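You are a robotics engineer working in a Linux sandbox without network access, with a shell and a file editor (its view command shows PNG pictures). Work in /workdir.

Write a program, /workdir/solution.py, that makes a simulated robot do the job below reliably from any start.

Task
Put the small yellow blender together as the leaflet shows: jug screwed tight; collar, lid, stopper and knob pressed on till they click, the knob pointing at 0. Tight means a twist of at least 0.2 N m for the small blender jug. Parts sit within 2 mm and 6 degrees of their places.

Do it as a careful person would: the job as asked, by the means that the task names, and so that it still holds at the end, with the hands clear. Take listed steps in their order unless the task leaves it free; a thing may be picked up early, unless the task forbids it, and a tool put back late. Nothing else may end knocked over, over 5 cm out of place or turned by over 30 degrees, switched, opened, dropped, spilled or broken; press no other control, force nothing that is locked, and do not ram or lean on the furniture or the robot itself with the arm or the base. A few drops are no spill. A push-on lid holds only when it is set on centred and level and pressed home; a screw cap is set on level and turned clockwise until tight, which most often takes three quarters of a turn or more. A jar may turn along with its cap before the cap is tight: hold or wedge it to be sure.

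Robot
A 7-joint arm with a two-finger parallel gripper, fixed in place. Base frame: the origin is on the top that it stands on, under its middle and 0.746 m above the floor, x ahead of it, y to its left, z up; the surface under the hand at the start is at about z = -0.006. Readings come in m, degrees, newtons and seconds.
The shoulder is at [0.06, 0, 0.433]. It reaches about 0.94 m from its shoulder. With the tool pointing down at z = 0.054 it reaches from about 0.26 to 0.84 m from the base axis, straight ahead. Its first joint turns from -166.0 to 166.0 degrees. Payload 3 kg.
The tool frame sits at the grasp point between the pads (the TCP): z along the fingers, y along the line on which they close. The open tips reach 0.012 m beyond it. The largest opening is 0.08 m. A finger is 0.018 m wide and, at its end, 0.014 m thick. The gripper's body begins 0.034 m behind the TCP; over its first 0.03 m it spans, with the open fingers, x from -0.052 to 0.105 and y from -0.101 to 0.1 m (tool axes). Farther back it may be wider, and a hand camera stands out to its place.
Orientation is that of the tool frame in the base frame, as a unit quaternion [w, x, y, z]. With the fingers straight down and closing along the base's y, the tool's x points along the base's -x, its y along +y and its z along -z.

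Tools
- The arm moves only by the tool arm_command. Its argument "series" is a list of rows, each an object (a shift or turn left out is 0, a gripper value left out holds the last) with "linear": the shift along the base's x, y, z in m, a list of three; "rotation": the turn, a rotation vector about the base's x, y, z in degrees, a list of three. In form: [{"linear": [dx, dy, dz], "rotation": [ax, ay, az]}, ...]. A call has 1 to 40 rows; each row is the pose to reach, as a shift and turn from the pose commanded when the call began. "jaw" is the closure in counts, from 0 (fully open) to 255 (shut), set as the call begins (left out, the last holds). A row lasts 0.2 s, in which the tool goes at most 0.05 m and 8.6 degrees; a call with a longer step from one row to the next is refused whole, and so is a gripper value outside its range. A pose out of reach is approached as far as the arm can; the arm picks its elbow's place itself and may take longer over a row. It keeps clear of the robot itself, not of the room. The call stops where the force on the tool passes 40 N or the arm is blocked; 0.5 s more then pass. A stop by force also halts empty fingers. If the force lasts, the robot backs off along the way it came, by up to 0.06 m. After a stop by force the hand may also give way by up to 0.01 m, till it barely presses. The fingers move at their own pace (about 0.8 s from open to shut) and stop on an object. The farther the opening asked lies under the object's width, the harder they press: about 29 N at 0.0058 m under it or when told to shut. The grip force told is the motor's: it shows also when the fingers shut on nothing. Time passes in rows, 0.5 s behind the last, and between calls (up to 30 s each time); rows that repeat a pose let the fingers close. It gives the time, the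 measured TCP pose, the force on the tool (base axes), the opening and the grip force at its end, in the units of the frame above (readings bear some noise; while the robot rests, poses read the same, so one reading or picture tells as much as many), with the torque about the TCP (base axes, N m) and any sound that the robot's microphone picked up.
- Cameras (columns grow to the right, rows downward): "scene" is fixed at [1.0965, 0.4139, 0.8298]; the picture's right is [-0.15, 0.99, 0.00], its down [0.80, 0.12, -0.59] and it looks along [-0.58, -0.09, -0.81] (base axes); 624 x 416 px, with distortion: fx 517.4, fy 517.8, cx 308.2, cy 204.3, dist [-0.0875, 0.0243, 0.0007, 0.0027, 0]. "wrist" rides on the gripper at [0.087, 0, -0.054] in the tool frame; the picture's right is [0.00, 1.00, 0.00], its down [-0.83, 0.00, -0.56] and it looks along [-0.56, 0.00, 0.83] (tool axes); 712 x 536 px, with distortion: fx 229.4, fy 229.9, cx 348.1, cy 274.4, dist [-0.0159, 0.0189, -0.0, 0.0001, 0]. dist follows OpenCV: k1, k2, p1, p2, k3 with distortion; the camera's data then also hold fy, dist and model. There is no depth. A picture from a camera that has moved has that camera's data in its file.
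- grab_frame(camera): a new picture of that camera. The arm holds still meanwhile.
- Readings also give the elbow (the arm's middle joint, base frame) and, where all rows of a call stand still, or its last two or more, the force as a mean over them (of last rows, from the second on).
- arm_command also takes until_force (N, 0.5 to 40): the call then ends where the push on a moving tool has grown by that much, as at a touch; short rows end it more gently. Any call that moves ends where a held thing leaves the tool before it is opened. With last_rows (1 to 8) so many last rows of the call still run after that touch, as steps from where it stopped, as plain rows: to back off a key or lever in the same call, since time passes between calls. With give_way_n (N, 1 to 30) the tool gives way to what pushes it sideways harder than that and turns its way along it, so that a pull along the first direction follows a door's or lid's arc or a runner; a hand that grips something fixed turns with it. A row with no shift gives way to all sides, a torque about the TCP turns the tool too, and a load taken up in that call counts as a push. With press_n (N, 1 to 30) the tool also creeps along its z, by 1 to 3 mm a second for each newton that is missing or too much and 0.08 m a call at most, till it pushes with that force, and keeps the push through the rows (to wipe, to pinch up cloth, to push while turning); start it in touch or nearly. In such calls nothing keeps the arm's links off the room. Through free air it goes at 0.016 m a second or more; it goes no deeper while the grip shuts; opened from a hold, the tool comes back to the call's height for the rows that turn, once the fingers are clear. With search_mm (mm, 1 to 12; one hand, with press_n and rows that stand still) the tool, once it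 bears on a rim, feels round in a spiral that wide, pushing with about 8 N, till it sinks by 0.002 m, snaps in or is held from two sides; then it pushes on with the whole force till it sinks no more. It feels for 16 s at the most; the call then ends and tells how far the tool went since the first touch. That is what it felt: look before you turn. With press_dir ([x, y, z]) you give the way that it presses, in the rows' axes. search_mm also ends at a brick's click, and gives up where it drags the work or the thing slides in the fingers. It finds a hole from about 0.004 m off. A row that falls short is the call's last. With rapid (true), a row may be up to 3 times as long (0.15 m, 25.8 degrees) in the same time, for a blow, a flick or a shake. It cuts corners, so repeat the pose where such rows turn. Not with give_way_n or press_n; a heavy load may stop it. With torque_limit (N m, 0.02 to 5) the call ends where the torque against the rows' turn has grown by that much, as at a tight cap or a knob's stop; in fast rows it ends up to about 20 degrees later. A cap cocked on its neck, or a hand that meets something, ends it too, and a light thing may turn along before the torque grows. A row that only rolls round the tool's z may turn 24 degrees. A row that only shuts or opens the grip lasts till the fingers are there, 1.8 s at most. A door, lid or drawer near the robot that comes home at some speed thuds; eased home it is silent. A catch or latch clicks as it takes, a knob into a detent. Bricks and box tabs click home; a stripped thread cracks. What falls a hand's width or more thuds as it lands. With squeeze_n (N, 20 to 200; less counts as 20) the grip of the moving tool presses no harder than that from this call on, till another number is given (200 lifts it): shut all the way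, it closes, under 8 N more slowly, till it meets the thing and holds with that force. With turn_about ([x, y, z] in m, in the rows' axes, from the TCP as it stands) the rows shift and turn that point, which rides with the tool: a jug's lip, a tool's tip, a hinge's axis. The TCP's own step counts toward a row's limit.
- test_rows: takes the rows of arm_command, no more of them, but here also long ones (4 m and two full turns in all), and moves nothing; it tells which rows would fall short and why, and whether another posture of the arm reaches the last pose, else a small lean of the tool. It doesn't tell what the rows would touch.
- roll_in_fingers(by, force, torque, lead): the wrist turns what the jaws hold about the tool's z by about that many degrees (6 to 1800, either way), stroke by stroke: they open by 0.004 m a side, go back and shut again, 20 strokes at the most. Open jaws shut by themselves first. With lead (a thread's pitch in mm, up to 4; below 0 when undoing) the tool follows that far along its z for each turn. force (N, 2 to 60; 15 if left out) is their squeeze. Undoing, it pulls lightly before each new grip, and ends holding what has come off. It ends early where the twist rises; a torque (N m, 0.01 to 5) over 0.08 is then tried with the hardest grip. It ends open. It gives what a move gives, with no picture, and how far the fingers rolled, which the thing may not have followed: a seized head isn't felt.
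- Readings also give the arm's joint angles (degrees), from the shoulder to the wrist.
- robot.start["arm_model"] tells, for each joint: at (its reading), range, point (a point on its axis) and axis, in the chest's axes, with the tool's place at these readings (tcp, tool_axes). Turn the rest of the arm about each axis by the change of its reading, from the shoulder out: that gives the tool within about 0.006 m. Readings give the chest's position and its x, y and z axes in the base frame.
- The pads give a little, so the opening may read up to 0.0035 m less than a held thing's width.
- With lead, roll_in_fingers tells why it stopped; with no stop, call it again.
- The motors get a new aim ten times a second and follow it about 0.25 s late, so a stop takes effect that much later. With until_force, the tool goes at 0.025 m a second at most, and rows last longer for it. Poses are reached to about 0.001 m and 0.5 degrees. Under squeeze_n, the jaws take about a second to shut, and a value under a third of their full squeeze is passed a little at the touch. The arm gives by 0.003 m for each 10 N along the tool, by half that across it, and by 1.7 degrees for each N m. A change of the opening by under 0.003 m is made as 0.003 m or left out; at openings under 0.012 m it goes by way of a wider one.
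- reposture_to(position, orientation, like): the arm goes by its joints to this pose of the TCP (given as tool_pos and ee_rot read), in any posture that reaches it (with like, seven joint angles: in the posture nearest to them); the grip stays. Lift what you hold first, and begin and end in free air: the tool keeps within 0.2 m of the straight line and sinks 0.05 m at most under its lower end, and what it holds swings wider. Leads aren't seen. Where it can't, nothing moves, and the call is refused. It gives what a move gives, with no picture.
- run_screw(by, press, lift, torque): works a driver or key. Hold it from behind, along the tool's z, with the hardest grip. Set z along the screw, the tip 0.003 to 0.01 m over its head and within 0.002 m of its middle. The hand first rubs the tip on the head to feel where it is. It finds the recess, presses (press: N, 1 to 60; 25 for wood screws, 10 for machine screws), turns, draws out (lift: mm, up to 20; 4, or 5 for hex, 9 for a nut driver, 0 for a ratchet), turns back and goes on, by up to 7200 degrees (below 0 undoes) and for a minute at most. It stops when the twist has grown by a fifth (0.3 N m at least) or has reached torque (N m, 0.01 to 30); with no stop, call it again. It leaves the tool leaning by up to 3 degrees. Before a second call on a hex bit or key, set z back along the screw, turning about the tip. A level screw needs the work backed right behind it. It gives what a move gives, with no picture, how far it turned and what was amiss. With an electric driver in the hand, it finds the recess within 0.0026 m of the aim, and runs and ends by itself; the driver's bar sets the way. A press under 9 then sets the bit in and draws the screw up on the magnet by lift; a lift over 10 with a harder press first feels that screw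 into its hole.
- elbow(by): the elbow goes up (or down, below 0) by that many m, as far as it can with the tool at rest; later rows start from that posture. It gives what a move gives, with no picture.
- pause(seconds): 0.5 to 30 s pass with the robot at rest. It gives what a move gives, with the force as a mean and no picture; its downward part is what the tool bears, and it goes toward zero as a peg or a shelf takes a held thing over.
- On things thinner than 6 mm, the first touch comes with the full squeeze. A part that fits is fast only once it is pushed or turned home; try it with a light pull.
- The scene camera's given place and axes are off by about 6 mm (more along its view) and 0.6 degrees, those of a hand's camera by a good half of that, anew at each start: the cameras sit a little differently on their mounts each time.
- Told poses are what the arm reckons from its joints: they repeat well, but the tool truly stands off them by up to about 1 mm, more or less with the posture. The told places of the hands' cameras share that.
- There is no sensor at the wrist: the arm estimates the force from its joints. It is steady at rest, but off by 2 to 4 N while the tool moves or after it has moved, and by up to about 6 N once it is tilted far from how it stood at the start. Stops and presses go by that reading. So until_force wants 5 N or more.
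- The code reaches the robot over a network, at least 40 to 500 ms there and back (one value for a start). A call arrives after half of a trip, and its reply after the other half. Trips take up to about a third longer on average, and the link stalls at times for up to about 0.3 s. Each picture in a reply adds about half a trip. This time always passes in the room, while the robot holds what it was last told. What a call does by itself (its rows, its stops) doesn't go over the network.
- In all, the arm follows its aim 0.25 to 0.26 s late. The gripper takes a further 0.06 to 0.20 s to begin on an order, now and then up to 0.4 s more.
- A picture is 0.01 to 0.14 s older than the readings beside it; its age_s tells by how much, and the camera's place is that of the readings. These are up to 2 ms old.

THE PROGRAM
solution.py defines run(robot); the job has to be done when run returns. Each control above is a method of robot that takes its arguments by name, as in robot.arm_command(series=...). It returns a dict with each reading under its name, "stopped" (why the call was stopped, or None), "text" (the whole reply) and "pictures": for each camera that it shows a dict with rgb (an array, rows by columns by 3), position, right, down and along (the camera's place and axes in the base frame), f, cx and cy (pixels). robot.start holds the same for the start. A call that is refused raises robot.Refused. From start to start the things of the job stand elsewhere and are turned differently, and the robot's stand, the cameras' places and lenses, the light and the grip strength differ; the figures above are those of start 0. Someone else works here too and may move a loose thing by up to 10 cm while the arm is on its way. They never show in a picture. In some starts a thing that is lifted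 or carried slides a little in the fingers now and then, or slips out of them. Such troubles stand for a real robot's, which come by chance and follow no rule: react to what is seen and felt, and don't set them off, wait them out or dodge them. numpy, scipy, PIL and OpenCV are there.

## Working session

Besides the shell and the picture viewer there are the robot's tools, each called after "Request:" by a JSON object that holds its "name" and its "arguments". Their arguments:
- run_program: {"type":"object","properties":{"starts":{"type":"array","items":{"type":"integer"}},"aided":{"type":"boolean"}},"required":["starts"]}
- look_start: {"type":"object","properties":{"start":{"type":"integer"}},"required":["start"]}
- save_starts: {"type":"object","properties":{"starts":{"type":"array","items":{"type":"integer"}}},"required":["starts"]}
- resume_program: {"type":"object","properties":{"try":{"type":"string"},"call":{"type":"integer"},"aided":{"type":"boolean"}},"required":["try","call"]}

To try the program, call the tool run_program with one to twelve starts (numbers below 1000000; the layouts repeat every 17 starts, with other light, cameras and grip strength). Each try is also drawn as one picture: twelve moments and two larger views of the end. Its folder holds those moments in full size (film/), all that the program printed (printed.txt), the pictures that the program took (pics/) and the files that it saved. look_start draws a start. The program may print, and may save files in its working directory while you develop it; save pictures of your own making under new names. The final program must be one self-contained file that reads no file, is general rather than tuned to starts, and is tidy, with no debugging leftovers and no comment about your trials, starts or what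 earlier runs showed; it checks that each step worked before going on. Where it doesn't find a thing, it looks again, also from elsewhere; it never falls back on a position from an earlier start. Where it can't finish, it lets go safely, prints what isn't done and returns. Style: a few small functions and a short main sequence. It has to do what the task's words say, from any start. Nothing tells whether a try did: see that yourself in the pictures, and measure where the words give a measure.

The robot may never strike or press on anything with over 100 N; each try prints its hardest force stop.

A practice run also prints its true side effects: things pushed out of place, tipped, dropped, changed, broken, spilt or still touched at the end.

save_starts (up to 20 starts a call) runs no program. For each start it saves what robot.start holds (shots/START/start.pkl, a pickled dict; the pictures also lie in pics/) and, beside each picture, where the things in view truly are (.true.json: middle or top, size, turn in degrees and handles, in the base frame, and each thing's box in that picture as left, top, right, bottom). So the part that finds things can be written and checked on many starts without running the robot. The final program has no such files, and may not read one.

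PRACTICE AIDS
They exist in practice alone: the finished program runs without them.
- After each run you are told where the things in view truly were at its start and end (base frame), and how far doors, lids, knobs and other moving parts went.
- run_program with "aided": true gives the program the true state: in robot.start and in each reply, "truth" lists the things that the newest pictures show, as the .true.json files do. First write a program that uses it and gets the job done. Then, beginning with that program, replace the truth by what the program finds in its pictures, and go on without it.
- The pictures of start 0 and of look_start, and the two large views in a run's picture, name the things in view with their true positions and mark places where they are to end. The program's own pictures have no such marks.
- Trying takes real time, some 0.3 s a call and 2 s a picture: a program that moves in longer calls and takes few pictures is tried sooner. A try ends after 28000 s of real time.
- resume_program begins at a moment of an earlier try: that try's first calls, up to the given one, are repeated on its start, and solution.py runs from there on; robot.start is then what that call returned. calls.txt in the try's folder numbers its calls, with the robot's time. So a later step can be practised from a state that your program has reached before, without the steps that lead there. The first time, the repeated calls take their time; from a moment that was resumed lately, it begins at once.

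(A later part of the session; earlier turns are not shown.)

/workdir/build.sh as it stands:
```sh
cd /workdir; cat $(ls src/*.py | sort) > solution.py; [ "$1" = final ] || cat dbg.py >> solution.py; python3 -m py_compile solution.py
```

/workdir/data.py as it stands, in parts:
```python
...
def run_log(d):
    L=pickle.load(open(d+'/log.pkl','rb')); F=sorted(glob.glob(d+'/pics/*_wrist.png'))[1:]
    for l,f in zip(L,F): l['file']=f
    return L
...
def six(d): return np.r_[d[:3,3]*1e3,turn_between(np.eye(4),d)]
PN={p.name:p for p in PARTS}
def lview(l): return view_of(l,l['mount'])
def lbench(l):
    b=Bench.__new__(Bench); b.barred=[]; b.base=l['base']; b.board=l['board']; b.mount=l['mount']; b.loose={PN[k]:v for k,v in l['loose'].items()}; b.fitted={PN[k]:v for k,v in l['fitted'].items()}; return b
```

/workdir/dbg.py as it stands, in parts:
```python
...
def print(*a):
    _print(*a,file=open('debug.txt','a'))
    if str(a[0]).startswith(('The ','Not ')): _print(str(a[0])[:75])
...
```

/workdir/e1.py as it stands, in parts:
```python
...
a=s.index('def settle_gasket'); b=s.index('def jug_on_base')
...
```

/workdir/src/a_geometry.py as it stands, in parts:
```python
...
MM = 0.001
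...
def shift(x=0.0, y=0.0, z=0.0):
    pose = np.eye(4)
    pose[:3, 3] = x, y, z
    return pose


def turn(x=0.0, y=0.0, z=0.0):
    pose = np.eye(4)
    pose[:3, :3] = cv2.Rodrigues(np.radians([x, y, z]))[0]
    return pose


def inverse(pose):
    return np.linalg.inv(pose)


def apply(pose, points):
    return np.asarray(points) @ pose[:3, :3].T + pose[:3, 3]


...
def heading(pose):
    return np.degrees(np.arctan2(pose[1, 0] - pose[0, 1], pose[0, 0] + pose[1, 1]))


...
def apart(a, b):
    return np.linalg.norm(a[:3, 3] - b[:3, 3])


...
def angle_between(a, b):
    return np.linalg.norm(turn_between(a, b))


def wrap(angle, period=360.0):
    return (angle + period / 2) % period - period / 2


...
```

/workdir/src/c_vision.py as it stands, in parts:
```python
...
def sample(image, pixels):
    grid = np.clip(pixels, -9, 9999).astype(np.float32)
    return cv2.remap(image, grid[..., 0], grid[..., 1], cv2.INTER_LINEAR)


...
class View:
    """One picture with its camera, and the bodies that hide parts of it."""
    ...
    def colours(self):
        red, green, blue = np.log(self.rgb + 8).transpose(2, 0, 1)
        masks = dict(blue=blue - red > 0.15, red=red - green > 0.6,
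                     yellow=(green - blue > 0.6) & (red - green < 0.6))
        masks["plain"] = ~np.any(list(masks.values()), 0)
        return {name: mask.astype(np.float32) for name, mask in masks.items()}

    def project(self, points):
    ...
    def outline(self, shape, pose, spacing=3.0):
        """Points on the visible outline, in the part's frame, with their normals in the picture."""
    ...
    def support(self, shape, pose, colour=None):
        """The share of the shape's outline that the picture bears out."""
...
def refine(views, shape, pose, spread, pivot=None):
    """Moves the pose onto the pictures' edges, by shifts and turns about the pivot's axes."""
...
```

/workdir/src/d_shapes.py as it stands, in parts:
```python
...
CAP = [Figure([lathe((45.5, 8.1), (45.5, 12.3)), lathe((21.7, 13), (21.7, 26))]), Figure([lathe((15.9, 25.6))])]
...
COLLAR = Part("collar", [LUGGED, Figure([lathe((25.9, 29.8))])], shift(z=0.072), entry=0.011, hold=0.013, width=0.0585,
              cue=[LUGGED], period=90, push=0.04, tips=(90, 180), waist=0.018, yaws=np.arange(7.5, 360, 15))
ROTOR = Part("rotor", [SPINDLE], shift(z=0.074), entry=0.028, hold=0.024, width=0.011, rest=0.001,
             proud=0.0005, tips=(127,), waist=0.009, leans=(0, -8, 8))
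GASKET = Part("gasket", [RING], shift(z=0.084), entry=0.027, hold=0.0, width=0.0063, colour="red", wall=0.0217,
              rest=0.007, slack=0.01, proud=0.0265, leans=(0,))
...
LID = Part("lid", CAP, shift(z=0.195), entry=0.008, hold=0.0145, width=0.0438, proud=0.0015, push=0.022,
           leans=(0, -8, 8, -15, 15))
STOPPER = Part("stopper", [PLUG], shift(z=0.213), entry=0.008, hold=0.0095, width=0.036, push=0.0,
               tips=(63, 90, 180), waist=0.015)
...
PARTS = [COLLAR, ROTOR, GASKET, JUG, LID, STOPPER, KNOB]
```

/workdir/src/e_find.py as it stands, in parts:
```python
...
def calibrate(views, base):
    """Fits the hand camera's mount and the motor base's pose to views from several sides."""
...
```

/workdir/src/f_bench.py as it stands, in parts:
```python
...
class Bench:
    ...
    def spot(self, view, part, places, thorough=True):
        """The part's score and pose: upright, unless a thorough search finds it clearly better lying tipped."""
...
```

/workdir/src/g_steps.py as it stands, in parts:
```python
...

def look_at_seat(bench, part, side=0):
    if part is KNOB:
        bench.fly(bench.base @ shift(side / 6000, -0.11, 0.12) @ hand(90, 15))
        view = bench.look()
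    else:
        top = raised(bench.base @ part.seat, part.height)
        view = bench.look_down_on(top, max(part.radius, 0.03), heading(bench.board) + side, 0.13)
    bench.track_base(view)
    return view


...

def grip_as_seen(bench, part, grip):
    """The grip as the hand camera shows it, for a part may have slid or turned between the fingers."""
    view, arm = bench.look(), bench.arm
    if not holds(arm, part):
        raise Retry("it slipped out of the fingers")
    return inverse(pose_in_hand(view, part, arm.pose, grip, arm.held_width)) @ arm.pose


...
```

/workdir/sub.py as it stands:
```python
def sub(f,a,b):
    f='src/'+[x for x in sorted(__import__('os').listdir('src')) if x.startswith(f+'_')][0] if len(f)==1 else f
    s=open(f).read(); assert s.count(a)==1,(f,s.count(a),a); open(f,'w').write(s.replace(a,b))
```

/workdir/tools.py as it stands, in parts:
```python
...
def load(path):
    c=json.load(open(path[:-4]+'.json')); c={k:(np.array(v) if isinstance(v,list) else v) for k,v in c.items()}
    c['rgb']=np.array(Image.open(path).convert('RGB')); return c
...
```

View /workdir/v.png

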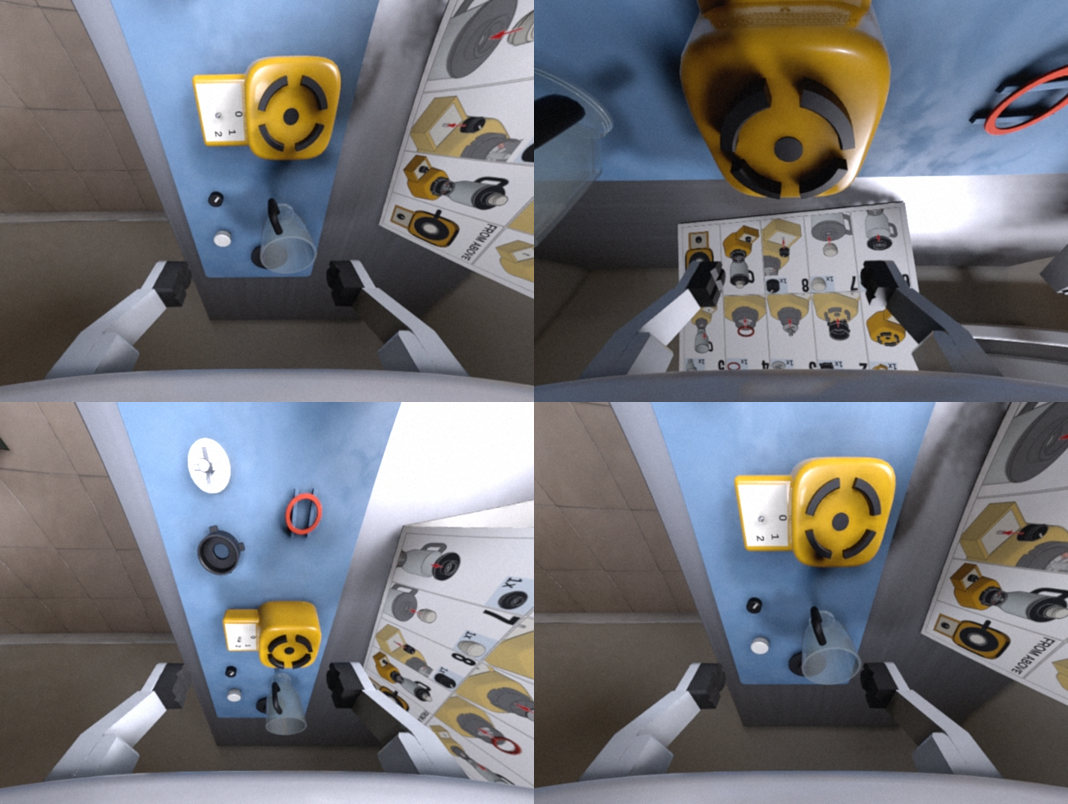

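```bash
cd /workdir && cat > t.py <<'E'
from data import *
def stats(v,pose,part):
    p,n=v.outline(part.shape[:1],pose); u=v.project(apply(pose,p))
    r,g,b=np.log(v.rgb+8).transpose(2,0,1); d=b-r
    return [np.median(sample(x,(u+k*n)[None])) for x,k in((d,-2.5),(d,4),(v.tones[...,0].copy(),-2.5),(v.tones[...,0].copy(),4))]
F=sorted(glob.glob('runs/076_start144/pics/*_wrist.png'))[1:]
V=[View(load(f),lowest=.72) for f in F[:8]]
base=shift(.433,.366,.049)@turn(z=49)@shift(0,.029,-.0415)
mount,base=calibrate(V[:6],base)
pose=shift(.395,.2,base[2,3])@turn(z=61)
for f in F[6:16]:
    v=View(load(f),mount,lowest=.72); s,p=spot(v,COLLAR,[pose])
    if p is not None: print(f[-13:-10],'%.2f %.2f'%(s,v.support(COLLAR.shape[:1],p)),np.array(stats(v,p,COLLAR)))
R={}
for d in sorted(glob.glob('runs/058*')+glob.glob('runs/064*')+glob.glob('runs/074*')):
    L=run_log(d); done=set()
    for l,m in zip(L,L[1:]):
        if m['tag']=='pick_up' and l['part'] not in done and l['part'] not in('jug','gasket'):
            done.add(l['part']); v=lview(l); P=PN[l['part']]; p=m['loose'][l['part']]
            R.setdefault(l['part'],[]).append([v.support(P.shape[:1],p,'plain'),v.support(P.shape[:1],p),*stats(v,p,P)])
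for k,v in R.items(): print(k,*np.percentile(v,[0,10,50,90,100],axis=0),sep='\n ')
E
python3 t.py
```

```text
025 0.18 0.98 [  0.2    0.46  71.36 149.49]
031 0.17 0.97 [  0.18   0.42  70.3  163.17]
035 0.12 0.99 [  0.24   0.44  49.21 171.1 ]
042 0.13 0.99 [  0.31   0.43  39.18 156.46]
045 0.32 0.88 [  0.16   0.42 107.76 158.42]
051 0.18 0.97 [  0.2    0.46  62.25 131.35]
collar
 [ 0.57  0.6  -0.15  0.16 11.54 22.73]
 [  0.86   0.87  -0.13   0.18  59.58 102.72]
 [  0.9    0.91  -0.07   0.25  84.82 133.81]
 [  0.94   0.94   0.     0.32 106.5  165.94]
 [  0.95   0.95   0.1    0.41 120.18 178.42]
rotor
 [ 0.85  0.85 -0.16  0.12 36.12 34.42]
 [  0.94   0.94  -0.05   0.17 215.52 112.36]
 [  0.97   0.97  -0.     0.22 248.   148.88]
 [  0.99   0.99   0.02   0.29 251.85 180.01]
 [  0.99   0.99   0.05   0.4  251.94 200.74]
lid
 [ 0.45  0.8  -0.16  0.21 12.01 49.96]
 [ 0.81  0.85 -0.14  0.25 17.89 60.95]
 [ 0.91  0.92 -0.06  0.32 29.65 86.08]
 [  0.97   0.97   0.03   0.39  41.58 106.91]
 [  0.99   0.99   0.16   0.52  44.66 113.26]
stopper
 [ 0.77  0.9  -0.29  0.23 58.05 20.53]
 [ 0.92  0.92 -0.24  0.27 71.74 35.21]
 [  0.95   0.95  -0.16   0.34 106.56  68.09]
 [  0.98   0.98  -0.08   0.41 135.75  98.87]
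 [  0.98   0.98   0.     0.52 161.49 115.9 ]
knob
 [ 0.6   0.63 -0.2   0.22 12.58 28.83]
 [ 0.63  0.66 -0.14  0.26 22.32 52.47]
 [ 0.81  0.82 -0.07  0.33 47.29 65.25]
 [ 0.89  0.89 -0.    0.41 66.45 82.19]
 [ 0.95  0.97  0.07  0.45 85.57 97.9 ]
```

```bash
cd /workdir && cat > e.py <<'E'
from sub import sub
sub('c','''    def colours(self):
        red, green, blue = np.log(self.rgb + 8).transpose(2, 0, 1)
        masks = dict(blue=blue - red > 0.15, red=red - green > 0.6,
''','''    def colours(self):
        """Masks by colour. The light may be bluish, so only what is about as blue as the board near it is blue."""
        red, green, blue = np.log(self.rgb + 8).transpose(2, 0, 1)
        bluest = cv2.dilate(cv2.GaussianBlur(blue - red, (0, 0), 1.5), np.ones((17, 17)))
        masks = dict(blue=blue - red > np.maximum(bluest - 0.13, 0.15), red=red - green > 0.6,
''')
sub('g','''            turning = abs(wrap(heading(seat))) / 60 * (part in (ROTOR, GASKET, LID, STOPPER))
            if taking + setting + turning < least:
                choice, least = (grip, seat), taking + setting + turning
''','''            if part in (ROTOR, GASKET, LID, STOPPER):
                setting += angle_between(bench.loose[part], bench.base @ seat) / 60
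            if taking + setting < least:
                choice, least = (grip, seat), taking + setting
''')
E
python3 e.py; cat > t2.py <<'E'
from data import *
from multiprocessing import Pool
cv2.setNumThreads(1)
NOM=dict(rotor=(-249,-112),gasket=(-200,8),collar=(-149,-112),jug=(189,7),knob=(151,-124),stopper=(251,-122),lid=(320,-17))
def one(d):
    L=run_log(d); out=[]
    for l in [l for l in L[:8] if l['tag']=='survey']:
        v=lview(l); b=lbench(l); b.loose={}
        places=[b.board@shift(x,y) for x in np.arange(-.42,.43,.04) for y in np.arange(-.3,.11,.04)]
        for P in PARTS:
            t=b.board@shift(*MM*np.array(NOM[P.name]))
            out.append((P.name,b.spot(v,P,[t],False)[0],b.spot(v,P,[p for p in places if apart(p,t)>.045],False)[0],d[-3:]))
    return out
with Pool(6) as p: R=sum(p.map(one,sorted(glob.glob('runs/058*')+glob.glob('runs/064*')+glob.glob('runs/074*'))),[])
for P in PARTS:
    r=[x for x in R if x[0]==P.name]; S=sorted({x[3] for x in r})
    t=np.array([max(x[1] for x in r if x[3]==s) for s in S]); f=np.array([max(x[2] for x in r if x[3]==s) for s in S])
    print(P.name,'true',np.sort(t)[:4],'false',np.sort(f)[-4:],'margin',np.sort(t-f)[:3])
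E
sed -i '/^R={}/,$d' t.py; python3 t.py; OMP_NUM_THREADS=1 OPENBLAS_NUM_THREADS=1 python3 t2.py
```

```text
025 0.76 0.98 [  0.2    0.46  71.36 149.49]
031 0.72 0.97 [  0.18   0.42  70.3  163.17]
035 0.72 0.99 [  0.23   0.44  49.21 171.  ]
042 0.68 0.99 [  0.31   0.43  39.18 156.43]
045 0.83 0.88 [  0.16   0.42 107.76 158.42]
051 0.76 0.97 [  0.2    0.46  62.51 131.35]
collar true [0.   0.66 0.7  0.7 ] false [0.5  0.51 0.52 0.52] margin [-0.43  0.21  0.21]
rotor true [0.   0.6  0.8  0.84] false [0.85 0.85 0.86 0.86] margin [-0.53 -0.25  0.01]
gasket true [0.   0.99 0.99 0.99] false [0.13 0.13 0.14 0.14] margin [0.   0.86 0.86]
jug true [0.13 0.14 0.22 0.8 ] false [0.44 0.44 0.46 0.67] margin [-0.53 -0.26 -0.18]
lid true [0.79 0.82 0.82 0.82] false [0.35 0.38 0.38 0.42] margin [0.44 0.48 0.48]
stopper true [0.73 0.74 0.75 0.75] false [0.59 0.64 0.68 0.69] margin [0.1  0.11 0.13]
knob true [0.46 0.49 0.76 0.8 ] false [0.61 0.62 0.62 0.62] margin [-0.12 -0.07  0.17]
```

Request:
{"name": "save_starts", "arguments": {"starts": [1000,1001,1002,1003,1004,1005,1006,1007,1008,1009,1010,1011,1012,1013,1014,1015,1016,1017,1018,144]}}

```text
shots/1000: start.pkl, pics/000_scene.true.json, pics/000_wrist.true.json
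shots/1001: start.pkl, pics/000_scene.true.json, pics/000_wrist.true.json
shots/1002: start.pkl, pics/000_scene.true.json, pics/000_wrist.true.json
shots/1003: start.pkl, pics/000_scene.true.json, pics/000_wrist.true.json
shots/1004: start.pkl, pics/000_scene.true.json, pics/000_wrist.true.json
shots/1005: start.pkl, pics/000_scene.true.json, pics/000_wrist.true.json
shots/1006: start.pkl, pics/000_scene.true.json, pics/000_wrist.true.json
shots/1007: start.pkl, pics/000_scene.true.json, pics/000_wrist.true.json
shots/1008: start.pkl, pics/000_scene.true.json, pics/000_wrist.true.json
shots/1009: start.pkl, pics/000_scene.true.json, pics/000_wrist.true.json
shots/1010: start.pkl, pics/000_scene.true.json, pics/000_wrist.true.json
shots/1011: start.pkl, pics/000_scene.true.json, pics/000_wrist.true.json
shots/1012: start.pkl, pics/000_scene.true.json, pics/000_wrist.true.json
shots/1013: start.pkl, pics/000_scene.true.json, pics/000_wrist.true.json
shots/1014: start.pkl, pics/000_scene.true.json, pics/000_wrist.true.json
shots/1015: start.pkl, pics/000_scene.true.json, pics/000_wrist.true.json
shots/1016: start.pkl, pics/000_scene.true.json, pics/000_wrist.true.json
shots/1017: start.pkl, pics/000_scene.true.json, pics/000_wrist.true.json
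shots/1018: start.pkl, pics/000_scene.true.json, pics/000_wrist.true.json
shots/144: start.pkl, pics/000_scene.true.json, pics/000_wrist.true.json
```

```bash
cd /workdir && for d in runs/058* runs/064* runs/074*; do grep -m1 'spot.* jug' $d/debug.txt | sed 's/  */ /g' | awk -v d=${d#*start} '{s=$0; gsub(/[][]/," ",s); split(s,a," "); if (a[5]<0.8 || (a[6]-190)^2+(a[7]-5)^2>50) print d, $0}'; grep -m1 'spot.* collar' $d/debug.txt | grep -v '#8\]' | sed "s/^/${d#*start}/;s/  */ /g"; done
cat > cast.py <<'E'
import glob,pickle,numpy as np,cv2,sys
R=[]
for d in glob.glob('shots/*/start.pkl'):
    s=int(d.split('/')[1]); im=cv2.imread(d[:-9]+'pics/000_wrist.png')[...,::-1].astype(np.float32)
    sm=cv2.GaussianBlur(im,(0,0),1.5); r,g,b=np.log(sm+8).transpose(2,0,1); h=np.s_[505:530,200:500]
    R.append((s,np.median((b-r)[h]),np.percentile(b-r,97),np.median((g-(r+b)/2)[h]),np.median(im[:440]),(im>250).all(2).mean(),(im-sm)[h].std(),np.percentile(np.abs(cv2.Laplacian(cv2.GaussianBlur(im[...,1],(0,0),.6),-1))[340:500],99.7)/im[340:500].std()))
R=np.array(R); print(len(R))
for i,n in enumerate('handblue boardblue green median sat noise sharp'.split(),1):
    o=R[R[:,i].argsort()]; f=lambda x:' '.join('%d:%.2f'%(a[0],a[i]) for a in x); print(n,f(o[:4]),'| %.2f |'%np.median(R[:,i]),f(o[-4:]))
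E
python3 cast.py
```

```text
100 spot [116 #14] collar 0.90 [-151. -110.19 0. ] 0
101 spot [115 #14] collar 0.89 [-150.8 -109.67 0. ] 0
102  spot [190 #20] jug 0.79 [190.23 4.6 0. ] 0
103 spot [110 #14] collar 0.88 [-150.63 -109.86 0. ] 0
104 spot [79 #11] collar 0.90 [-150.78 -109.84 0. ] 0
105 spot [113 #14] collar 0.94 [-150.92 -109.37 0. ] 0
106 spot [119 #14] collar 0.90 [-150.73 -109.53 0. ] 0
108  spot [182 #20] jug 0.78 [154.57 -33.3 0. ] 0
109  spot [216 #23] jug 0.79 [190.14 4.82 0. ] 0
110 spot [83 #11] collar 0.93 [-150.39 -110.49 0. ] 0
111 spot [117 #14] collar 0.93 [-150.6 -110.11 0. ] 0
112  spot [185 #23] jug 0.54 [ 89.72 -15.21 23.71] 72
113  spot [220 #23] jug 0.89 [199.88 -82.12 0. ] 0
113 spot [86 #11] collar 0.92 [-150.81 -109.95 0. ] 0
114 spot [112 #14] collar 0.85 [-150.65 -110.15 0. ] 0
116 spot [83 #12] collar 0.95 [-151.12 -109.32 0. ] 0
119 spot [80 #11] collar 0.94 [-150.72 -109.66 0. ] 0
120  spot [169 #20] jug 0.78 [190.15 4.59 0. ] 0
121 spot [74 #11] collar 0.93 [-150.26 -110.45 0. ] 0
122 spot [117 #14] collar 0.91 [-150.91 -109.94 0. ] 0
123 spot [79 #11] collar 0.91 [-150.78 -109.34 0. ] 0
124 spot [119 #14] collar 0.89 [-150.93 -109.76 0. ] 0
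125  spot [245 #28] jug 0.38 [94.95 80.43 0. ] 0
125 spot [124 #14] collar 0.87 [-150.67 -109.86 0. ] 0
128 spot [91 #11] collar 0.95 [-150.75 -109.56 0. ] 0
129 spot [89 #11] collar 0.72 [-150.79 -109.95 0. ] 0
131 spot [124 #14] collar 0.82 [-151.03 -109.77 0. ] 0
132 spot [129 #14] collar 0.89 [-150.81 -110.36 0. ] 0
133 spot [94 #11] collar 0.87 [-150.52 -109.82 0. ] 0
135 spot [124 #14] collar 0.91 [-150.69 -109.84 0. ] 0
37
handblue 4:-0.27 16:-0.25 1002:-0.25 1013:-0.24 | -0.13 | 10:-0.01 1017:-0.01 1015:0.01 144:0.06
boardblue 1002:0.16 15:0.19 4:0.19 1013:0.19 | 0.26 | 8:0.35 1001:0.36 10:0.36 144:0.49
green 144:-0.03 1017:-0.02 1015:-0.01 15:-0.01 | 0.01 | 16:0.03 14:0.03 1000:0.03 1002:0.03
median 1003:61.00 4:61.00 1000:70.00 9:70.00 | 100.00 | 1014:121.00 8:125.00 144:126.00 6:138.00
sat 3:0.00 1009:0.00 1016:0.00 1000:0.00 | 0.00 | 8:0.03 144:0.03 7:0.03 1005:0.04
noise 1000:0.59 1:0.61 1003:0.65 16:0.65 | 1.00 | 1006:1.91 1016:1.92 14:2.10 1013:2.30
sharp 12:0.40 1009:0.45 1015:0.46 5:0.48 | 0.93 | 1016:1.49 1002:1.51 1005:1.67 7:1.93
```

Request:
{"name": "save_starts", "arguments": {"starts": [1020,1021,1022,1023,1024,1025,1026,1027,1028,1029,1030,1031,1032,1033,1034,1035,1036,1037,1038,1039]}}

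```text
shots/1020: start.pkl, pics/000_scene.true.json, pics/000_wrist.true.json
shots/1021: start.pkl, pics/000_scene.true.json, pics/000_wrist.true.json
shots/1022: start.pkl, pics/000_scene.true.json, pics/000_wrist.true.json
shots/1023: start.pkl, pics/000_scene.true.json, pics/000_wrist.true.json
shots/1024: start.pkl, pics/000_scene.true.json, pics/000_wrist.true.json
shots/1025: start.pkl, pics/000_scene.true.json, pics/000_wrist.true.json
shots/1026: start.pkl, pics/000_scene.true.json, pics/000_wrist.true.json
shots/1027: start.pkl, pics/000_scene.true.json, pics/000_wrist.true.json
shots/1028: start.pkl, pics/000_scene.true.json, pics/000_wrist.true.json
shots/1029: start.pkl, pics/000_scene.true.json, pics/000_wrist.true.json
shots/1030: start.pkl, pics/000_scene.true.json, pics/000_wrist.true.json
shots/1031: start.pkl, pics/000_scene.true.json, pics/000_wrist.true.json
shots/1032: start.pkl, pics/000_scene.true.json, pics/000_wrist.true.json
shots/1033: start.pkl, pics/000_scene.true.json, pics/000_wrist.true.json
shots/1034: start.pkl, pics/000_scene.true.json, pics/000_wrist.true.json
shots/1035: start.pkl, pics/000_scene.true.json, pics/000_wrist.true.json
shots/1036: start.pkl, pics/000_scene.true.json, pics/000_wrist.true.json
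shots/1037: start.pkl, pics/000_scene.true.json, pics/000_wrist.true.json
shots/1038: start.pkl, pics/000_scene.true.json, pics/000_wrist.true.json
shots/1039: start.pkl, pics/000_scene.true.json, pics/000_wrist.true.json
```

Request:
{"name": "save_starts", "arguments": {"starts": [1040,1041,1042,1043,1044,1045,1046,1047,1048,1049,1050,1051,1052,1053,1054,1055,1056,1057,1058,1059]}}

```text
shots/1040: start.pkl, pics/000_scene.true.json, pics/000_wrist.true.json
shots/1041: start.pkl, pics/000_scene.true.json, pics/000_wrist.true.json
shots/1042: start.pkl, pics/000_scene.true.json, pics/000_wrist.true.json
start 1043: the simulator could not run this start; take another
shots/1044: start.pkl, pics/000_scene.true.json, pics/000_wrist.true.json
shots/1045: start.pkl, pics/000_scene.true.json, pics/000_wrist.true.json
shots/1046: start.pkl, pics/000_scene.true.json, pics/000_wrist.true.json
shots/1047: start.pkl, pics/000_scene.true.json, pics/000_wrist.true.json
shots/1048: start.pkl, pics/000_scene.true.json, pics/000_wrist.true.json
shots/1049: start.pkl, pics/000_scene.true.json, pics/000_wrist.true.json
shots/1050: start.pkl, pics/000_scene.true.json, pics/000_wrist.true.json
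shots/1051: start.pkl, pics/000_scene.true.json, pics/000_wrist.true.json
shots/1052: start.pkl, pics/000_scene.true.json, pics/000_wrist.true.json
shots/1053: start.pkl, pics/000_scene.true.json, pics/000_wrist.true.json
shots/1054: start.pkl, pics/000_scene.true.json, pics/000_wrist.true.json
shots/1055: start.pkl, pics/000_scene.true.json, pics/000_wrist.true.json
shots/1056: start.pkl, pics/000_scene.true.json, pics/000_wrist.true.json
shots/1057: start.pkl, pics/000_scene.true.json, pics/000_wrist.true.json
shots/1058: start.pkl, pics/000_scene.true.json, pics/000_wrist.true.json
shots/1059: start.pkl, pics/000_scene.true.json, pics/000_wrist.true.json
```

Request:
{"name": "save_starts", "arguments": {"starts": [1060,1061,1062,1063,1064,1065,1066,1067,1068,1069,1070,1071,1072,1073,1074,1075,1076,1077,1078,1079]}}

```text
shots/1060: start.pkl, pics/000_scene.true.json, pics/000_wrist.true.json
shots/1061: start.pkl, pics/000_scene.true.json, pics/000_wrist.true.json
shots/1062: start.pkl, pics/000_scene.true.json, pics/000_wrist.true.json
shots/1063: start.pkl, pics/000_scene.true.json, pics/000_wrist.true.json
shots/1064: start.pkl, pics/000_scene.true.json, pics/000_wrist.true.json
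shots/1065: start.pkl, pics/000_scene.true.json, pics/000_wrist.true.json
shots/1066: start.pkl, pics/000_scene.true.json, pics/000_wrist.true.json
shots/1067: start.pkl, pics/000_scene.true.json, pics/000_wrist.true.json
shots/1068: start.pkl, pics/000_scene.true.json, pics/000_wrist.true.json
shots/1069: start.pkl, pics/000_scene.true.json, pics/000_wrist.true.json
shots/1070: start.pkl, pics/000_scene.true.json, pics/000_wrist.true.json
shots/1071: start.pkl, pics/000_scene.true.json, pics/000_wrist.true.json
shots/1072: start.pkl, pics/000_scene.true.json, pics/000_wrist.true.json
shots/1073: start.pkl, pics/000_scene.true.json, pics/000_wrist.true.json
shots/1074: start.pkl, pics/000_scene.true.json, pics/000_wrist.true.json
shots/1075: start.pkl, pics/000_scene.true.json, pics/000_wrist.true.json
shots/1076: start.pkl, pics/000_scene.true.json, pics/000_wrist.true.json
shots/1077: start.pkl, pics/000_scene.true.json, pics/000_wrist.true.json
shots/1078: start.pkl, pics/000_scene.true.json, pics/000_wrist.true.json
shots/1079: start.pkl, pics/000_scene.true.json, pics/000_wrist.true.json
```

```bash
cd /workdir && python3 cast.py
```

```text
96
handblue 1044:-0.50 1061:-0.39 1052:-0.28 1030:-0.28 | -0.11 | 1049:0.04 1060:0.06 144:0.06 1055:0.16
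boardblue 1073:0.15 1052:0.16 1002:0.16 1044:0.17 | 0.28 | 1038:0.43 1040:0.45 144:0.49 1055:0.52
green 1067:-0.03 144:-0.03 1050:-0.02 1017:-0.02 | 0.01 | 1030:0.04 1044:0.04 1023:0.04 1059:0.06
median 1021:51.00 1058:54.00 1038:59.00 1003:61.00 | 99.00 | 1067:128.00 1033:133.00 1047:134.00 6:138.00
sat 3:0.00 1039:0.00 1009:0.00 1068:0.00 | 0.00 | 1067:0.03 7:0.03 1034:0.03 1005:0.04
noise 1000:0.59 1:0.61 1034:0.61 1055:0.62 | 1.10 | 1027:2.43 1026:3.11 1030:4.93 1029:5.42
sharp 12:0.40 1009:0.45 1015:0.46 1059:0.48 | 0.92 | 1061:1.55 1005:1.67 7:1.93 1065:2.13
```

```bash
cd /workdir && bash build.sh
```

```text
(no output)
```

Request:
{"name": "run_program", "arguments": {"starts": [144,145,1055,1044,1073,1029,1030,1026,1059,1021]}}

```text
start 144: the program ran to its end; ended at 571 s after 262 calls; force stops 0; side effects: none; picture: runs/081_start144/film.png
truly, at the start (base frame, m): yellow motor base middle [0.433, 0.366, 0.049], turned 49.0 degrees; steel rotor middle [0.329, 0.125, 0.027], turned 49.0 degrees; rubber gasket middle [0.272, 0.242, 0.016], turned 49.0 degrees; screw collar middle [0.395, 0.2, 0.023], turned 61.0 degrees; small blender jug middle [0.525, 0.512, 0.065], turned 69.0 degrees; small jug lid middle [0.637, 0.612, 0.021], turned 49.0 degrees; white stopper middle [0.67, 0.491, 0.019], turned 49.0 degrees; speed knob middle [0.604, 0.415, 0.016], turned 99.0 degrees; blue drying board middle [0.449, 0.352, 0.007], turned 49.0 degrees
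truly, at the end (base frame, m): yellow motor base middle [0.433, 0.366, 0.049], turned 48.0 degrees; steel rotor middle [0.411, 0.386, 0.1], turned 50.0 degrees; rubber gasket middle [0.412, 0.385, 0.093], turned 49.0 degrees; screw collar middle [0.411, 0.385, 0.095], turned 46.0 degrees; small blender jug middle [0.397, 0.37, 0.153], turned 48.0 degrees; small jug lid middle [0.411, 0.385, 0.216], turned 51.0 degrees; white stopper middle [0.411, 0.385, 0.231], turned 36.0 degrees; speed knob middle [0.478, 0.326, 0.057], turned 49.0 degrees; blue drying board middle [0.449, 0.352, 0.007], turned 49.0 degrees
catches 4 pops 1

start 145: the program ran to its end; ended at 484 s after 257 calls; force stops 0; side effects: none; picture: runs/081_start145/film.png
truly, at the start (base frame, m): yellow motor base middle [0.416, 0.386, 0.05], turned 53.0 degrees; steel rotor middle [0.329, 0.138, 0.028], turned 53.0 degrees; rubber gasket middle [0.264, 0.251, 0.018], turned 53.0 degrees; screw collar middle [0.39, 0.218, 0.024], turned 65.0 degrees; small blender jug middle [0.499, 0.538, 0.066], turned 73.0 degrees; small jug lid middle [0.604, 0.646, 0.022], turned 53.0 degrees; white stopper middle [0.644, 0.527, 0.02], turned 53.0 degrees; speed knob middle [0.584, 0.447, 0.017], turned 103.0 degrees
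truly, at the end (base frame, m): yellow motor base middle [0.416, 0.386, 0.05], turned 52.0 degrees; steel rotor middle [0.393, 0.405, 0.101], turned 42.0 degrees; rubber gasket middle [0.394, 0.404, 0.095], turned 56.0 degrees; screw collar middle [0.393, 0.404, 0.096], turned 51.0 degrees; small blender jug middle [0.38, 0.388, 0.154], turned 50.0 degrees; small jug lid middle [0.393, 0.404, 0.217], turned 73.0 degrees; white stopper middle [0.393, 0.404, 0.233], turned 50.0 degrees; speed knob middle [0.463, 0.348, 0.058], turned 51.0 degrees; blue drying board middle [0.433, 0.374, 0.008], turned 53.0 degrees; small blender leaflet middle [0.215, 0.583, 0.132], turned 57.0 degrees
catches 4 pops 2

start 1055: the program ran to its end; ended at 608 s after 261 calls; force stops 0; side effects: none; picture: runs/081_start1055/film.png
truly, at the start (base frame, m): yellow motor base middle [0.457, 0.33, 0.042], turned 46.0 degrees; steel rotor middle [0.34, 0.095, 0.02], turned 46.0 degrees; rubber gasket middle [0.289, 0.215, 0.01], turned 46.0 degrees; screw collar middle [0.41, 0.167, 0.016], turned 58.0 degrees; small blender jug middle [0.557, 0.471, 0.058], turned 66.0 degrees; small jug lid middle [0.674, 0.566, 0.014], turned 46.0 degrees; white stopper middle [0.7, 0.442, 0.012], turned 46.0 degrees; speed knob middle [0.63, 0.371, 0.009], turned 96.0 degrees; blue drying board middle [0.472, 0.316, 0.0], turned 46.0 degrees
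truly, at the end (base frame, m): yellow motor base middle [0.456, 0.33, 0.042], turned 45.0 degrees; steel rotor middle [0.435, 0.352, 0.093], turned 44.0 degrees; rubber gasket middle [0.436, 0.351, 0.087], turned 42.0 degrees; screw collar middle [0.436, 0.351, 0.088], turned 43.0 degrees; small blender jug middle [0.421, 0.337, 0.146], turned 43.0 degrees; small jug lid middle [0.436, 0.351, 0.209], turned 46.0 degrees; white stopper middle [0.436, 0.351, 0.225], turned 28.0 degrees; speed knob middle [0.499, 0.288, 0.05], turned 47.0 degrees; blue drying board middle [0.472, 0.316, 0.0], turned 46.0 degrees
catches 4 pops 1

start 1044: the program ran to its end; ended at 541 s after 260 calls; force stops 0; side effects: none; picture: runs/081_start1044/film.png
truly, at the start (base frame, m): yellow motor base middle [0.44, -0.34, 0.05], turned -31.0 degrees; steel rotor middle [0.184, -0.283, 0.028], turned -31.0 degrees; rubber gasket middle [0.288, -0.205, 0.017], turned -31.0 degrees; screw collar middle [0.27, -0.334, 0.024], turned -19.0 degrees; small blender jug middle [0.601, -0.404, 0.066], turned -11.0 degrees; small jug lid middle [0.72, -0.496, 0.022], turned -31.0 degrees; white stopper middle [0.607, -0.55, 0.02], turned -31.0 degrees; speed knob middle [0.521, -0.499, 0.017], turned 19.0 degrees; blue drying board middle [0.43, -0.358, 0.008], turned -31.0 degrees
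truly, at the end (base frame, m): yellow motor base middle [0.438, -0.339, 0.05], turned -33.0 degrees; steel rotor middle [0.454, -0.314, 0.101], turned -36.0 degrees; rubber gasket middle [0.454, -0.314, 0.094], turned -37.0 degrees; screw collar middle [0.454, -0.315, 0.096], turned -35.0 degrees; small blender jug middle [0.437, -0.303, 0.154], turned -36.0 degrees; small jug lid middle [0.454, -0.315, 0.217], turned -34.0 degrees; white stopper middle [0.454, -0.315, 0.232], turned -33.0 degrees; speed knob middle [0.405, -0.389, 0.058], turned -31.0 degrees; blue drying board middle [0.43, -0.358, 0.008], turned -31.0 degrees; small blender leaflet middle [0.557, -0.075, 0.131], turned -43.0 degrees
catches 4 pops 2

start 1073: the program ran to its end; ended at 679 s after 270 calls; force stops 0; side effects: none; picture: runs/081_start1073/film.png
truly, at the start (base frame, m): yellow motor base middle [0.545, 0.206, 0.051], turned 31.0 degrees; steel rotor middle [0.373, 0.008, 0.028], turned 31.0 degrees; rubber gasket middle [0.354, 0.136, 0.018], turned 31.0 degrees; screw collar middle [0.458, 0.059, 0.024], turned 43.0 degrees; small blender jug middle [0.678, 0.317, 0.067], turned 51.0 degrees; small jug lid middle [0.815, 0.378, 0.022], turned 31.0 degrees; white stopper middle [0.809, 0.252, 0.021], turned 31.0 degrees; speed knob middle [0.723, 0.201, 0.018], turned 81.0 degrees; small blender leaflet middle [0.455, 0.517, 0.132], turned 44.0 degrees
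truly, at the end (base frame, m): yellow motor base middle [0.544, 0.205, 0.051], turned 30.0 degrees; steel rotor middle [0.529, 0.231, 0.101], turned 30.0 degrees; rubber gasket middle [0.53, 0.23, 0.095], turned 21.0 degrees; screw collar middle [0.53, 0.23, 0.096], turned 29.0 degrees; small blender jug middle [0.512, 0.22, 0.155], turned 28.0 degrees; small jug lid middle [0.53, 0.23, 0.217], turned 30.0 degrees; white stopper middle [0.53, 0.23, 0.233], turned 31.0 degrees; speed knob middle [0.575, 0.153, 0.058], turned 29.0 degrees; blue drying board middle [0.556, 0.188, 0.009], turned 31.0 degrees
catches 4 pops 1

start 1029: the program ran to its end; ended at 647 s after 262 calls; force stops 0; side effects: none; picture: runs/081_start1029/film.png
truly, at the start (base frame, m): yellow motor base middle [0.417, 0.386, 0.043], turned 53.0 degrees; steel rotor middle [0.329, 0.138, 0.02], turned 53.0 degrees; rubber gasket middle [0.264, 0.251, 0.01], turned 53.0 degrees; screw collar middle [0.39, 0.218, 0.016], turned 65.0 degrees; small blender jug middle [0.499, 0.538, 0.059], turned 73.0 degrees; small jug lid middle [0.604, 0.646, 0.014], turned 53.0 degrees; white stopper middle [0.645, 0.526, 0.013], turned 53.0 degrees; speed knob middle [0.584, 0.447, 0.01], turned 103.0 degrees; blue drying board middle [0.433, 0.373, 0.001], turned 53.0 degrees
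truly, at the end (base frame, m): yellow motor base middle [0.416, 0.386, 0.043], turned 52.0 degrees; steel rotor middle [0.393, 0.404, 0.093], turned 59.0 degrees; rubber gasket middle [0.393, 0.404, 0.087], turned 56.0 degrees; screw collar middle [0.393, 0.404, 0.088], turned 50.0 degrees; small blender jug middle [0.381, 0.387, 0.147], turned 54.0 degrees; small jug lid middle [0.393, 0.404, 0.209], turned 60.0 degrees; white stopper middle [0.393, 0.404, 0.225], turned 45.0 degrees; speed knob middle [0.463, 0.349, 0.05], turned 52.0 degrees; blue drying board middle [0.433, 0.373, 0.001], turned 53.0 degrees; small blender leaflet middle [0.215, 0.583, 0.124], turned 57.0 degrees
catches 4 pops 0

start 1030: the program ran to its end; ended at 573 s after 288 calls; force stops 0; side effects: none; picture: runs/081_start1030/film.png
truly, at the start (base frame, m): yellow motor base middle [0.497, 0.294, 0.049], turned 39.0 degrees; steel rotor middle [0.353, 0.075, 0.026], turned 39.0 degrees; rubber gasket middle [0.317, 0.199, 0.016], turned 39.0 degrees; screw collar middle [0.431, 0.137, 0.022], turned 51.0 degrees; small blender jug middle [0.613, 0.422, 0.065], turned 59.0 degrees; small jug lid middle [0.741, 0.502, 0.02], turned 39.0 degrees; white stopper middle [0.752, 0.377, 0.019], turned 39.0 degrees; speed knob middle [0.674, 0.314, 0.016], turned 89.0 degrees
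truly, at the end (base frame, m): yellow motor base middle [0.495, 0.293, 0.049], turned 35.0 degrees; steel rotor middle [0.479, 0.318, 0.099], turned 28.0 degrees; rubber gasket middle [0.478, 0.317, 0.093], turned -43.0 degrees; screw collar middle [0.479, 0.317, 0.094], turned 35.0 degrees; small blender jug middle [0.462, 0.306, 0.153], turned 34.0 degrees; small jug lid middle [0.478, 0.317, 0.217], turned 60.0 degrees; white stopper middle [0.478, 0.317, 0.232], turned 29.0 degrees; speed knob middle [0.529, 0.244, 0.056], turned 34.0 degrees; blue drying board middle [0.51, 0.278, 0.007], turned 39.0 degrees
The jug: stopped in row 16: the held thing left the tool; the commanded pos
catches 4 pops 2

start 1026: the program ran to its end; ended at 573 s after 265 calls; force stops 0; side effects: none; picture: runs/081_start1026/film.png
truly, at the start (base frame, m): yellow motor base middle [0.53, 0.189, 0.044], turned 30.0 degrees; steel rotor middle [0.354, -0.007, 0.021], turned 30.0 degrees; rubber gasket middle [0.337, 0.122, 0.011], turned 30.0 degrees; screw collar middle [0.441, 0.044, 0.017], turned 42.0 degrees; small blender jug middle [0.664, 0.298, 0.06], turned 50.0 degrees; small jug lid middle [0.802, 0.358, 0.015], turned 30.0 degrees; white stopper middle [0.794, 0.232, 0.014], turned 30.0 degrees; speed knob middle [0.708, 0.181, 0.011], turned 80.0 degrees; small blender leaflet middle [0.395, 0.418, 0.125], turned 26.0 degrees
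truly, at the end (base frame, m): yellow motor base middle [0.528, 0.189, 0.044], turned 29.0 degrees; steel rotor middle [0.514, 0.215, 0.094], turned 28.0 degrees; rubber gasket middle [0.514, 0.214, 0.088], turned 26.0 degrees; screw collar middle [0.514, 0.214, 0.089], turned 27.0 degrees; small blender jug middle [0.496, 0.205, 0.148], turned 27.0 degrees; small jug lid middle [0.514, 0.214, 0.21], turned 29.0 degrees; white stopper middle [0.514, 0.214, 0.226], turned 32.0 degrees; speed knob middle [0.557, 0.136, 0.051], turned 31.0 degrees; blue drying board middle [0.54, 0.171, 0.002], turned 30.0 degrees; small blender leaflet middle [0.395, 0.418, 0.125], turned 26.0 degrees
catches 4 pops 1

start 1059: the program ran to its end; ended at 563 s after 294 calls; force stops 0; side effects: none; picture: runs/081_start1059/film.png
truly, at the start (base frame, m): yellow motor base middle [0.436, 0.35, 0.045], turned 46.0 degrees; steel rotor middle [0.32, 0.114, 0.022], turned 46.0 degrees; rubber gasket middle [0.269, 0.234, 0.012], turned 46.0 degrees; screw collar middle [0.39, 0.186, 0.018], turned 58.0 degrees; small blender jug middle [0.535, 0.492, 0.061], turned 66.0 degrees; small jug lid middle [0.652, 0.587, 0.016], turned 46.0 degrees; white stopper middle [0.678, 0.463, 0.015], turned 46.0 degrees; speed knob middle [0.609, 0.392, 0.012], turned 96.0 degrees; blue drying board middle [0.451, 0.336, 0.003], turned 46.0 degrees; small blender leaflet middle [0.207, 0.547, 0.126], turned 59.0 degrees
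truly, at the end (base frame, m): yellow motor base middle [0.435, 0.349, 0.045], turned 45.0 degrees; steel rotor middle [0.415, 0.37, 0.095], turned 43.0 degrees; rubber gasket middle [0.415, 0.37, 0.089], turned 43.0 degrees; screw collar middle [0.415, 0.37, 0.09], turned 44.0 degrees; small blender jug middle [0.399, 0.356, 0.148], turned 43.0 degrees; small jug lid middle [0.415, 0.37, 0.211], turned 40.0 degrees; white stopper middle [0.415, 0.37, 0.227], turned 38.0 degrees; speed knob middle [0.478, 0.307, 0.052], turned 44.0 degrees; blue drying board middle [0.451, 0.336, 0.003], turned 46.0 degrees
The jug: stopped in row 10: the held thing left the tool; the commanded pos
The lid: stopped in row 8: the held thing left the tool; the commanded pose
The knob: stopped in row 7: the held thing left the tool; the commanded pos
catches 4 pops 1

start 1021: the program ran to its end; ended at 503 s after 256 calls; force stops 0; side effects: none; picture: runs/081_start1021/film.png
truly, at the start (base frame, m): yellow motor base middle [0.457, 0.33, 0.043], turned 46.0 degrees; steel rotor middle [0.34, 0.095, 0.02], turned 46.0 degrees; rubber gasket middle [0.289, 0.215, 0.01], turned 46.0 degrees; screw collar middle [0.41, 0.166, 0.016], turned 58.0 degrees; small blender jug middle [0.557, 0.471, 0.059], turned 66.0 degrees; small jug lid middle [0.674, 0.565, 0.014], turned 46.0 degrees; white stopper middle [0.7, 0.442, 0.013], turned 46.0 degrees; speed knob middle [0.63, 0.37, 0.01], turned 96.0 degrees; small blender leaflet middle [0.227, 0.507, 0.124], turned 47.0 degrees; blue drying board middle [0.472, 0.316, 0.001], turned 46.0 degrees
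truly, at the end (base frame, m): yellow motor base middle [0.455, 0.33, 0.043], turned 43.0 degrees; steel rotor middle [0.434, 0.352, 0.093], turned 41.0 degrees; rubber gasket middle [0.435, 0.351, 0.087], turned 40.0 degrees; screw collar middle [0.435, 0.351, 0.088], turned 41.0 degrees; small blender jug middle [0.419, 0.338, 0.147], turned 41.0 degrees; small jug lid middle [0.435, 0.351, 0.209], turned 44.0 degrees; white stopper middle [0.435, 0.351, 0.225], turned 42.0 degrees; speed knob middle [0.496, 0.286, 0.05], turned 44.0 degrees; blue drying board middle [0.472, 0.316, 0.001], turned 46.0 degrees; small blender leaflet middle [0.227, 0.507, 0.124], turned 47.0 degrees
catches 4 pops 1
```

```bash
cd /workdir && sed -n '/LID/,/KNOB/p' runs/081_start1030/debug.txt | sed 's/  */ /g' | cut -c1-100; echo; for d in runs/081* runs/074*; do echo -n "${d#*start}: "; sed -n '/LID/,/KNOB/p' $d/debug.txt | grep -E 'touch|press|heard|STOPPER' | sed -E 's/.*STOPPER.*/|/; s/ *touch h ([0-9.]+).*/t\1/; s/ *press ([0-9]+) .*h ([0-9.]+).*/p\1:\2/; s/ *heard ([a-z]+).*/\1/' | tr '\n' ' ' | sed -E 's/(p[0-9]+:[0-9.]+ )+(p[0-9]+:[0-9.]+ )/\2/g'; echo; done
```

```text
[407 #38] LID yaw -11 lean 0 open 0.0329 F 39 dz 0.3
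 in hand [-0.12 0.77 0.02] [ 0. 0. -0.43] 0.0329
 touch h 227.6 short 9.1 [0.33 0.21]
 far touch stopped in row 5: the force on the tool changed by as much as was asked; the commanded po
 in hand [-0.1 0.9 -0.24] [0. 0. 0.19] 0.0416
 touch h 224.9 short 6.7 [0.35 0.21]
 touch h 235.9 short 6.4 [1.45 1.93]
 press 7 h 235.6 [ 0.7 -0.1 7.7] 
 heard snap t 440.7 rows 5 ['press_n']
 press 11 h 234.4 [ 0.1 0.7 12. ] 
 heard snap t 443.3 rows 4 []
 inspect 0.99 [-0.51 3.85 0.01] base [-0.61 -3.32 -4.44]
 spot [449 #42] stopper 0.96 [ 250.03 -125.52 0. ] 0
[461 #43] STOPPER yaw 20 lean 7 open 0.0357 F 41 dz 0.1
 in hand [0.03 0.29 0.35] [-0. 0. -0.01] 0.0357
 touch h 237.6 short 4.5 [0.37 0.27]
 touch h 250.1 short 5.5 [1.67 1.25]
 press 7 h 249.9 [1.1 0.4 6.2] 
 heard snap t 488.9 rows 5 ['press_n']
 press 11 h 248.6 [-1.1 1.8 8.6] 
 inspect 1.00 [ 0.06 4.11 -0.17] base [-0.79 -3.42 -4.41]
 spot [501 #47] knob 0.59 [ 149.36 -125.84 0. ] 0
[514 #48] KNOB yaw 138 lean 22 open 0.0269 F 41 dz -0.1

1021: t224.1 t234.1 p15:233.8 snap p20:232.7 | t236.9 t248.3 p11:248.0 snap p15:246.8 
1026: t223.7 t234.6 p15:234.3 snap p20:233.4 | t235.5 t248.7 p11:248.4 snap p15:247.5 
1029: t225.4 t235.6 p30:233.9 snap p30:233.4 | t235.9 t248.5 p11:248.4 snap p15:247.1 
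1030: t227.6    far touch stopped in row 5: the force on the tool changed by as much as was asked; the commanded pose now lies on the row's line, as far along as the tool got [0.4 1.8 0.7] [62.0, 15.9, -24.1, 132.3, 11.6, 33.7, -5.0] t224.9 t235.9 p7:235.6 snap p11:234.4 snap | t237.6 t250.1 p7:249.9 snap p11:248.6 
1044: t223.6 t235.2 p11:234.8 snap p15:234.0 | t236.8 t249.3 p11:249.0 snap p15:248.3 
1055: t224.1 t233.1 p11:232.9 snap p15:231.8 | t240.7 t247.2 p7:247.1 snap p11:245.9 
1059: thud t226.8 t223.6 t234.0 p15:233.6 snap p20:232.6 | t236.8 t248.1 p7:247.9 snap p11:246.8 
1073: t223.5 t234.7 p15:234.4 snap p20:233.5 | t235.9 t249.0 p15:248.6 snap p20:247.6 
144: t224.1 t234.7 p15:234.4 snap p20:233.2 | t236.0 t248.6 p7:248.3 snap p11:247.5 
145: t227.1 t224.0 t234.1 p11:233.9 snap p15:232.8 | t236.6 t248.0 p15:247.7 snap p20:247.1 
124: t223.7 t234.7 p25:234.3 snap p30:233.5 | t235.6 t248.8 p7:248.6 snap p11:247.6 
125: thud t223.6 t233.7 p15:233.4 snap p20:232.6 | t235.5 t248.1 p15:247.7 snap p20:246.8 
126: t223.6 t234.5 p15:234.0 snap p20:233.0 | t236.5 t248.5 snap p7:247.4 
127: t223.7 t234.2 p20:233.8 snap p25:233.0 | t237.0 t248.5 p7:248.0 snap p11:246.9 
128: t226.4 t223.5 t234.3 p11:234.0 snap p15:233.0 | t236.5 t248.5 p7:248.3 snap p11:247.0 
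129: t223.4 t235.3 p20:234.9 snap p25:234.3 | t236.9 t249.7 p11:249.5 snap p15:248.2 
130: t224.6 t235.3 p7:235.0 snap p11:234.0 | t236.7 t249.1 p7:248.8 snap p11:248.0 
131: t226.5 t223.8 t234.3 p20:234.0 snap p25:233.3 | t236.2 t248.6 p20:247.9 snap p25:247.0 
132: t225.0 t234.5 p15:234.2 snap p20:233.3 | t235.5 t248.4 p15:248.5 snap p20:247.3 
133: t223.7 t234.6 p15:234.3 snap p20:233.2 | t235.7 t248.8 p11:248.5 snap p15:247.4 
134: t223.7 t234.6 p15:234.3 snap p20:233.6 | t237.3 t248.8 p7:248.7 snap p11:247.6 
135: t232.2 t234.6 p15:234.3 snap p20:233.3 | t235.9 t248.9 p15:248.5 snap p20:247.4 
```

```bash
cd /workdir && cat > t.py <<'E'
from data import *
ims=[]
for d in('runs/081_start1030','runs/081_start1026','runs/081_start1029','runs/081_start144','runs/081_start1021'):
    L=run_log(d); l=[l for l in L if l['part']=='lid' and l['tag']=='look_at_seat'][-1]; v=lview(l)
    s,p=spot(v,LID,[l['base']@LID.seat]); k=L.index(l)
    vs=[v]+[lview(x) for x in L[k+1:] if x['tag']=='look_at_seat' and x['part']=='stopper']
    q=refine(vs[:1],CAP,p,np.array([3*MM,3*MM,3*MM,3,3,0]))
    print(d[-4:],six(inverse(L[k+1]['base']@LID.seat)@q))
    if len(ims)<4:
        for l in [l for l in L if l['part']=='stopper' and l['tag']=='grip_as_seen'][-1:]:
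            v=lview(l); u=v.project(p[:3,3]+[0,0,.01]).astype(int); ims.append(cv2.resize(v.lens['rgb'][u[1]-110:u[1]+70,u[0]-110:u[0]+110],(300,246)))
        v=View(load(sorted(glob.glob(d+'/pics/*scene.png'))[-1])); u=v.project(p[:3,3]).astype(int)
        ims.append(cv2.resize(v.lens['rgb'][u[1]-36:u[1]+38,u[0]-45:u[0]+45],(300,246),interpolation=cv2.INTER_CUBIC))
cv2.imwrite('v.png',np.hstack(ims)[...,::-1])
E
python3 t.py
```

```text
1030 [ 0.18  0.08  1.16  0.21 -0.78 -0.03]
1026 [ 0.05 -0.02 -0.22  0.14 -1.22 -0.21]
1029 [ 0.11 -0.04  0.22 -0.61 -1.    0.24]
t144 [ 0.06 -0.01 -0.08 -1.14 -0.91  1.22]
1021 [ 0.07 -0.01  0.14  0.75 -0.84  0.16]
```

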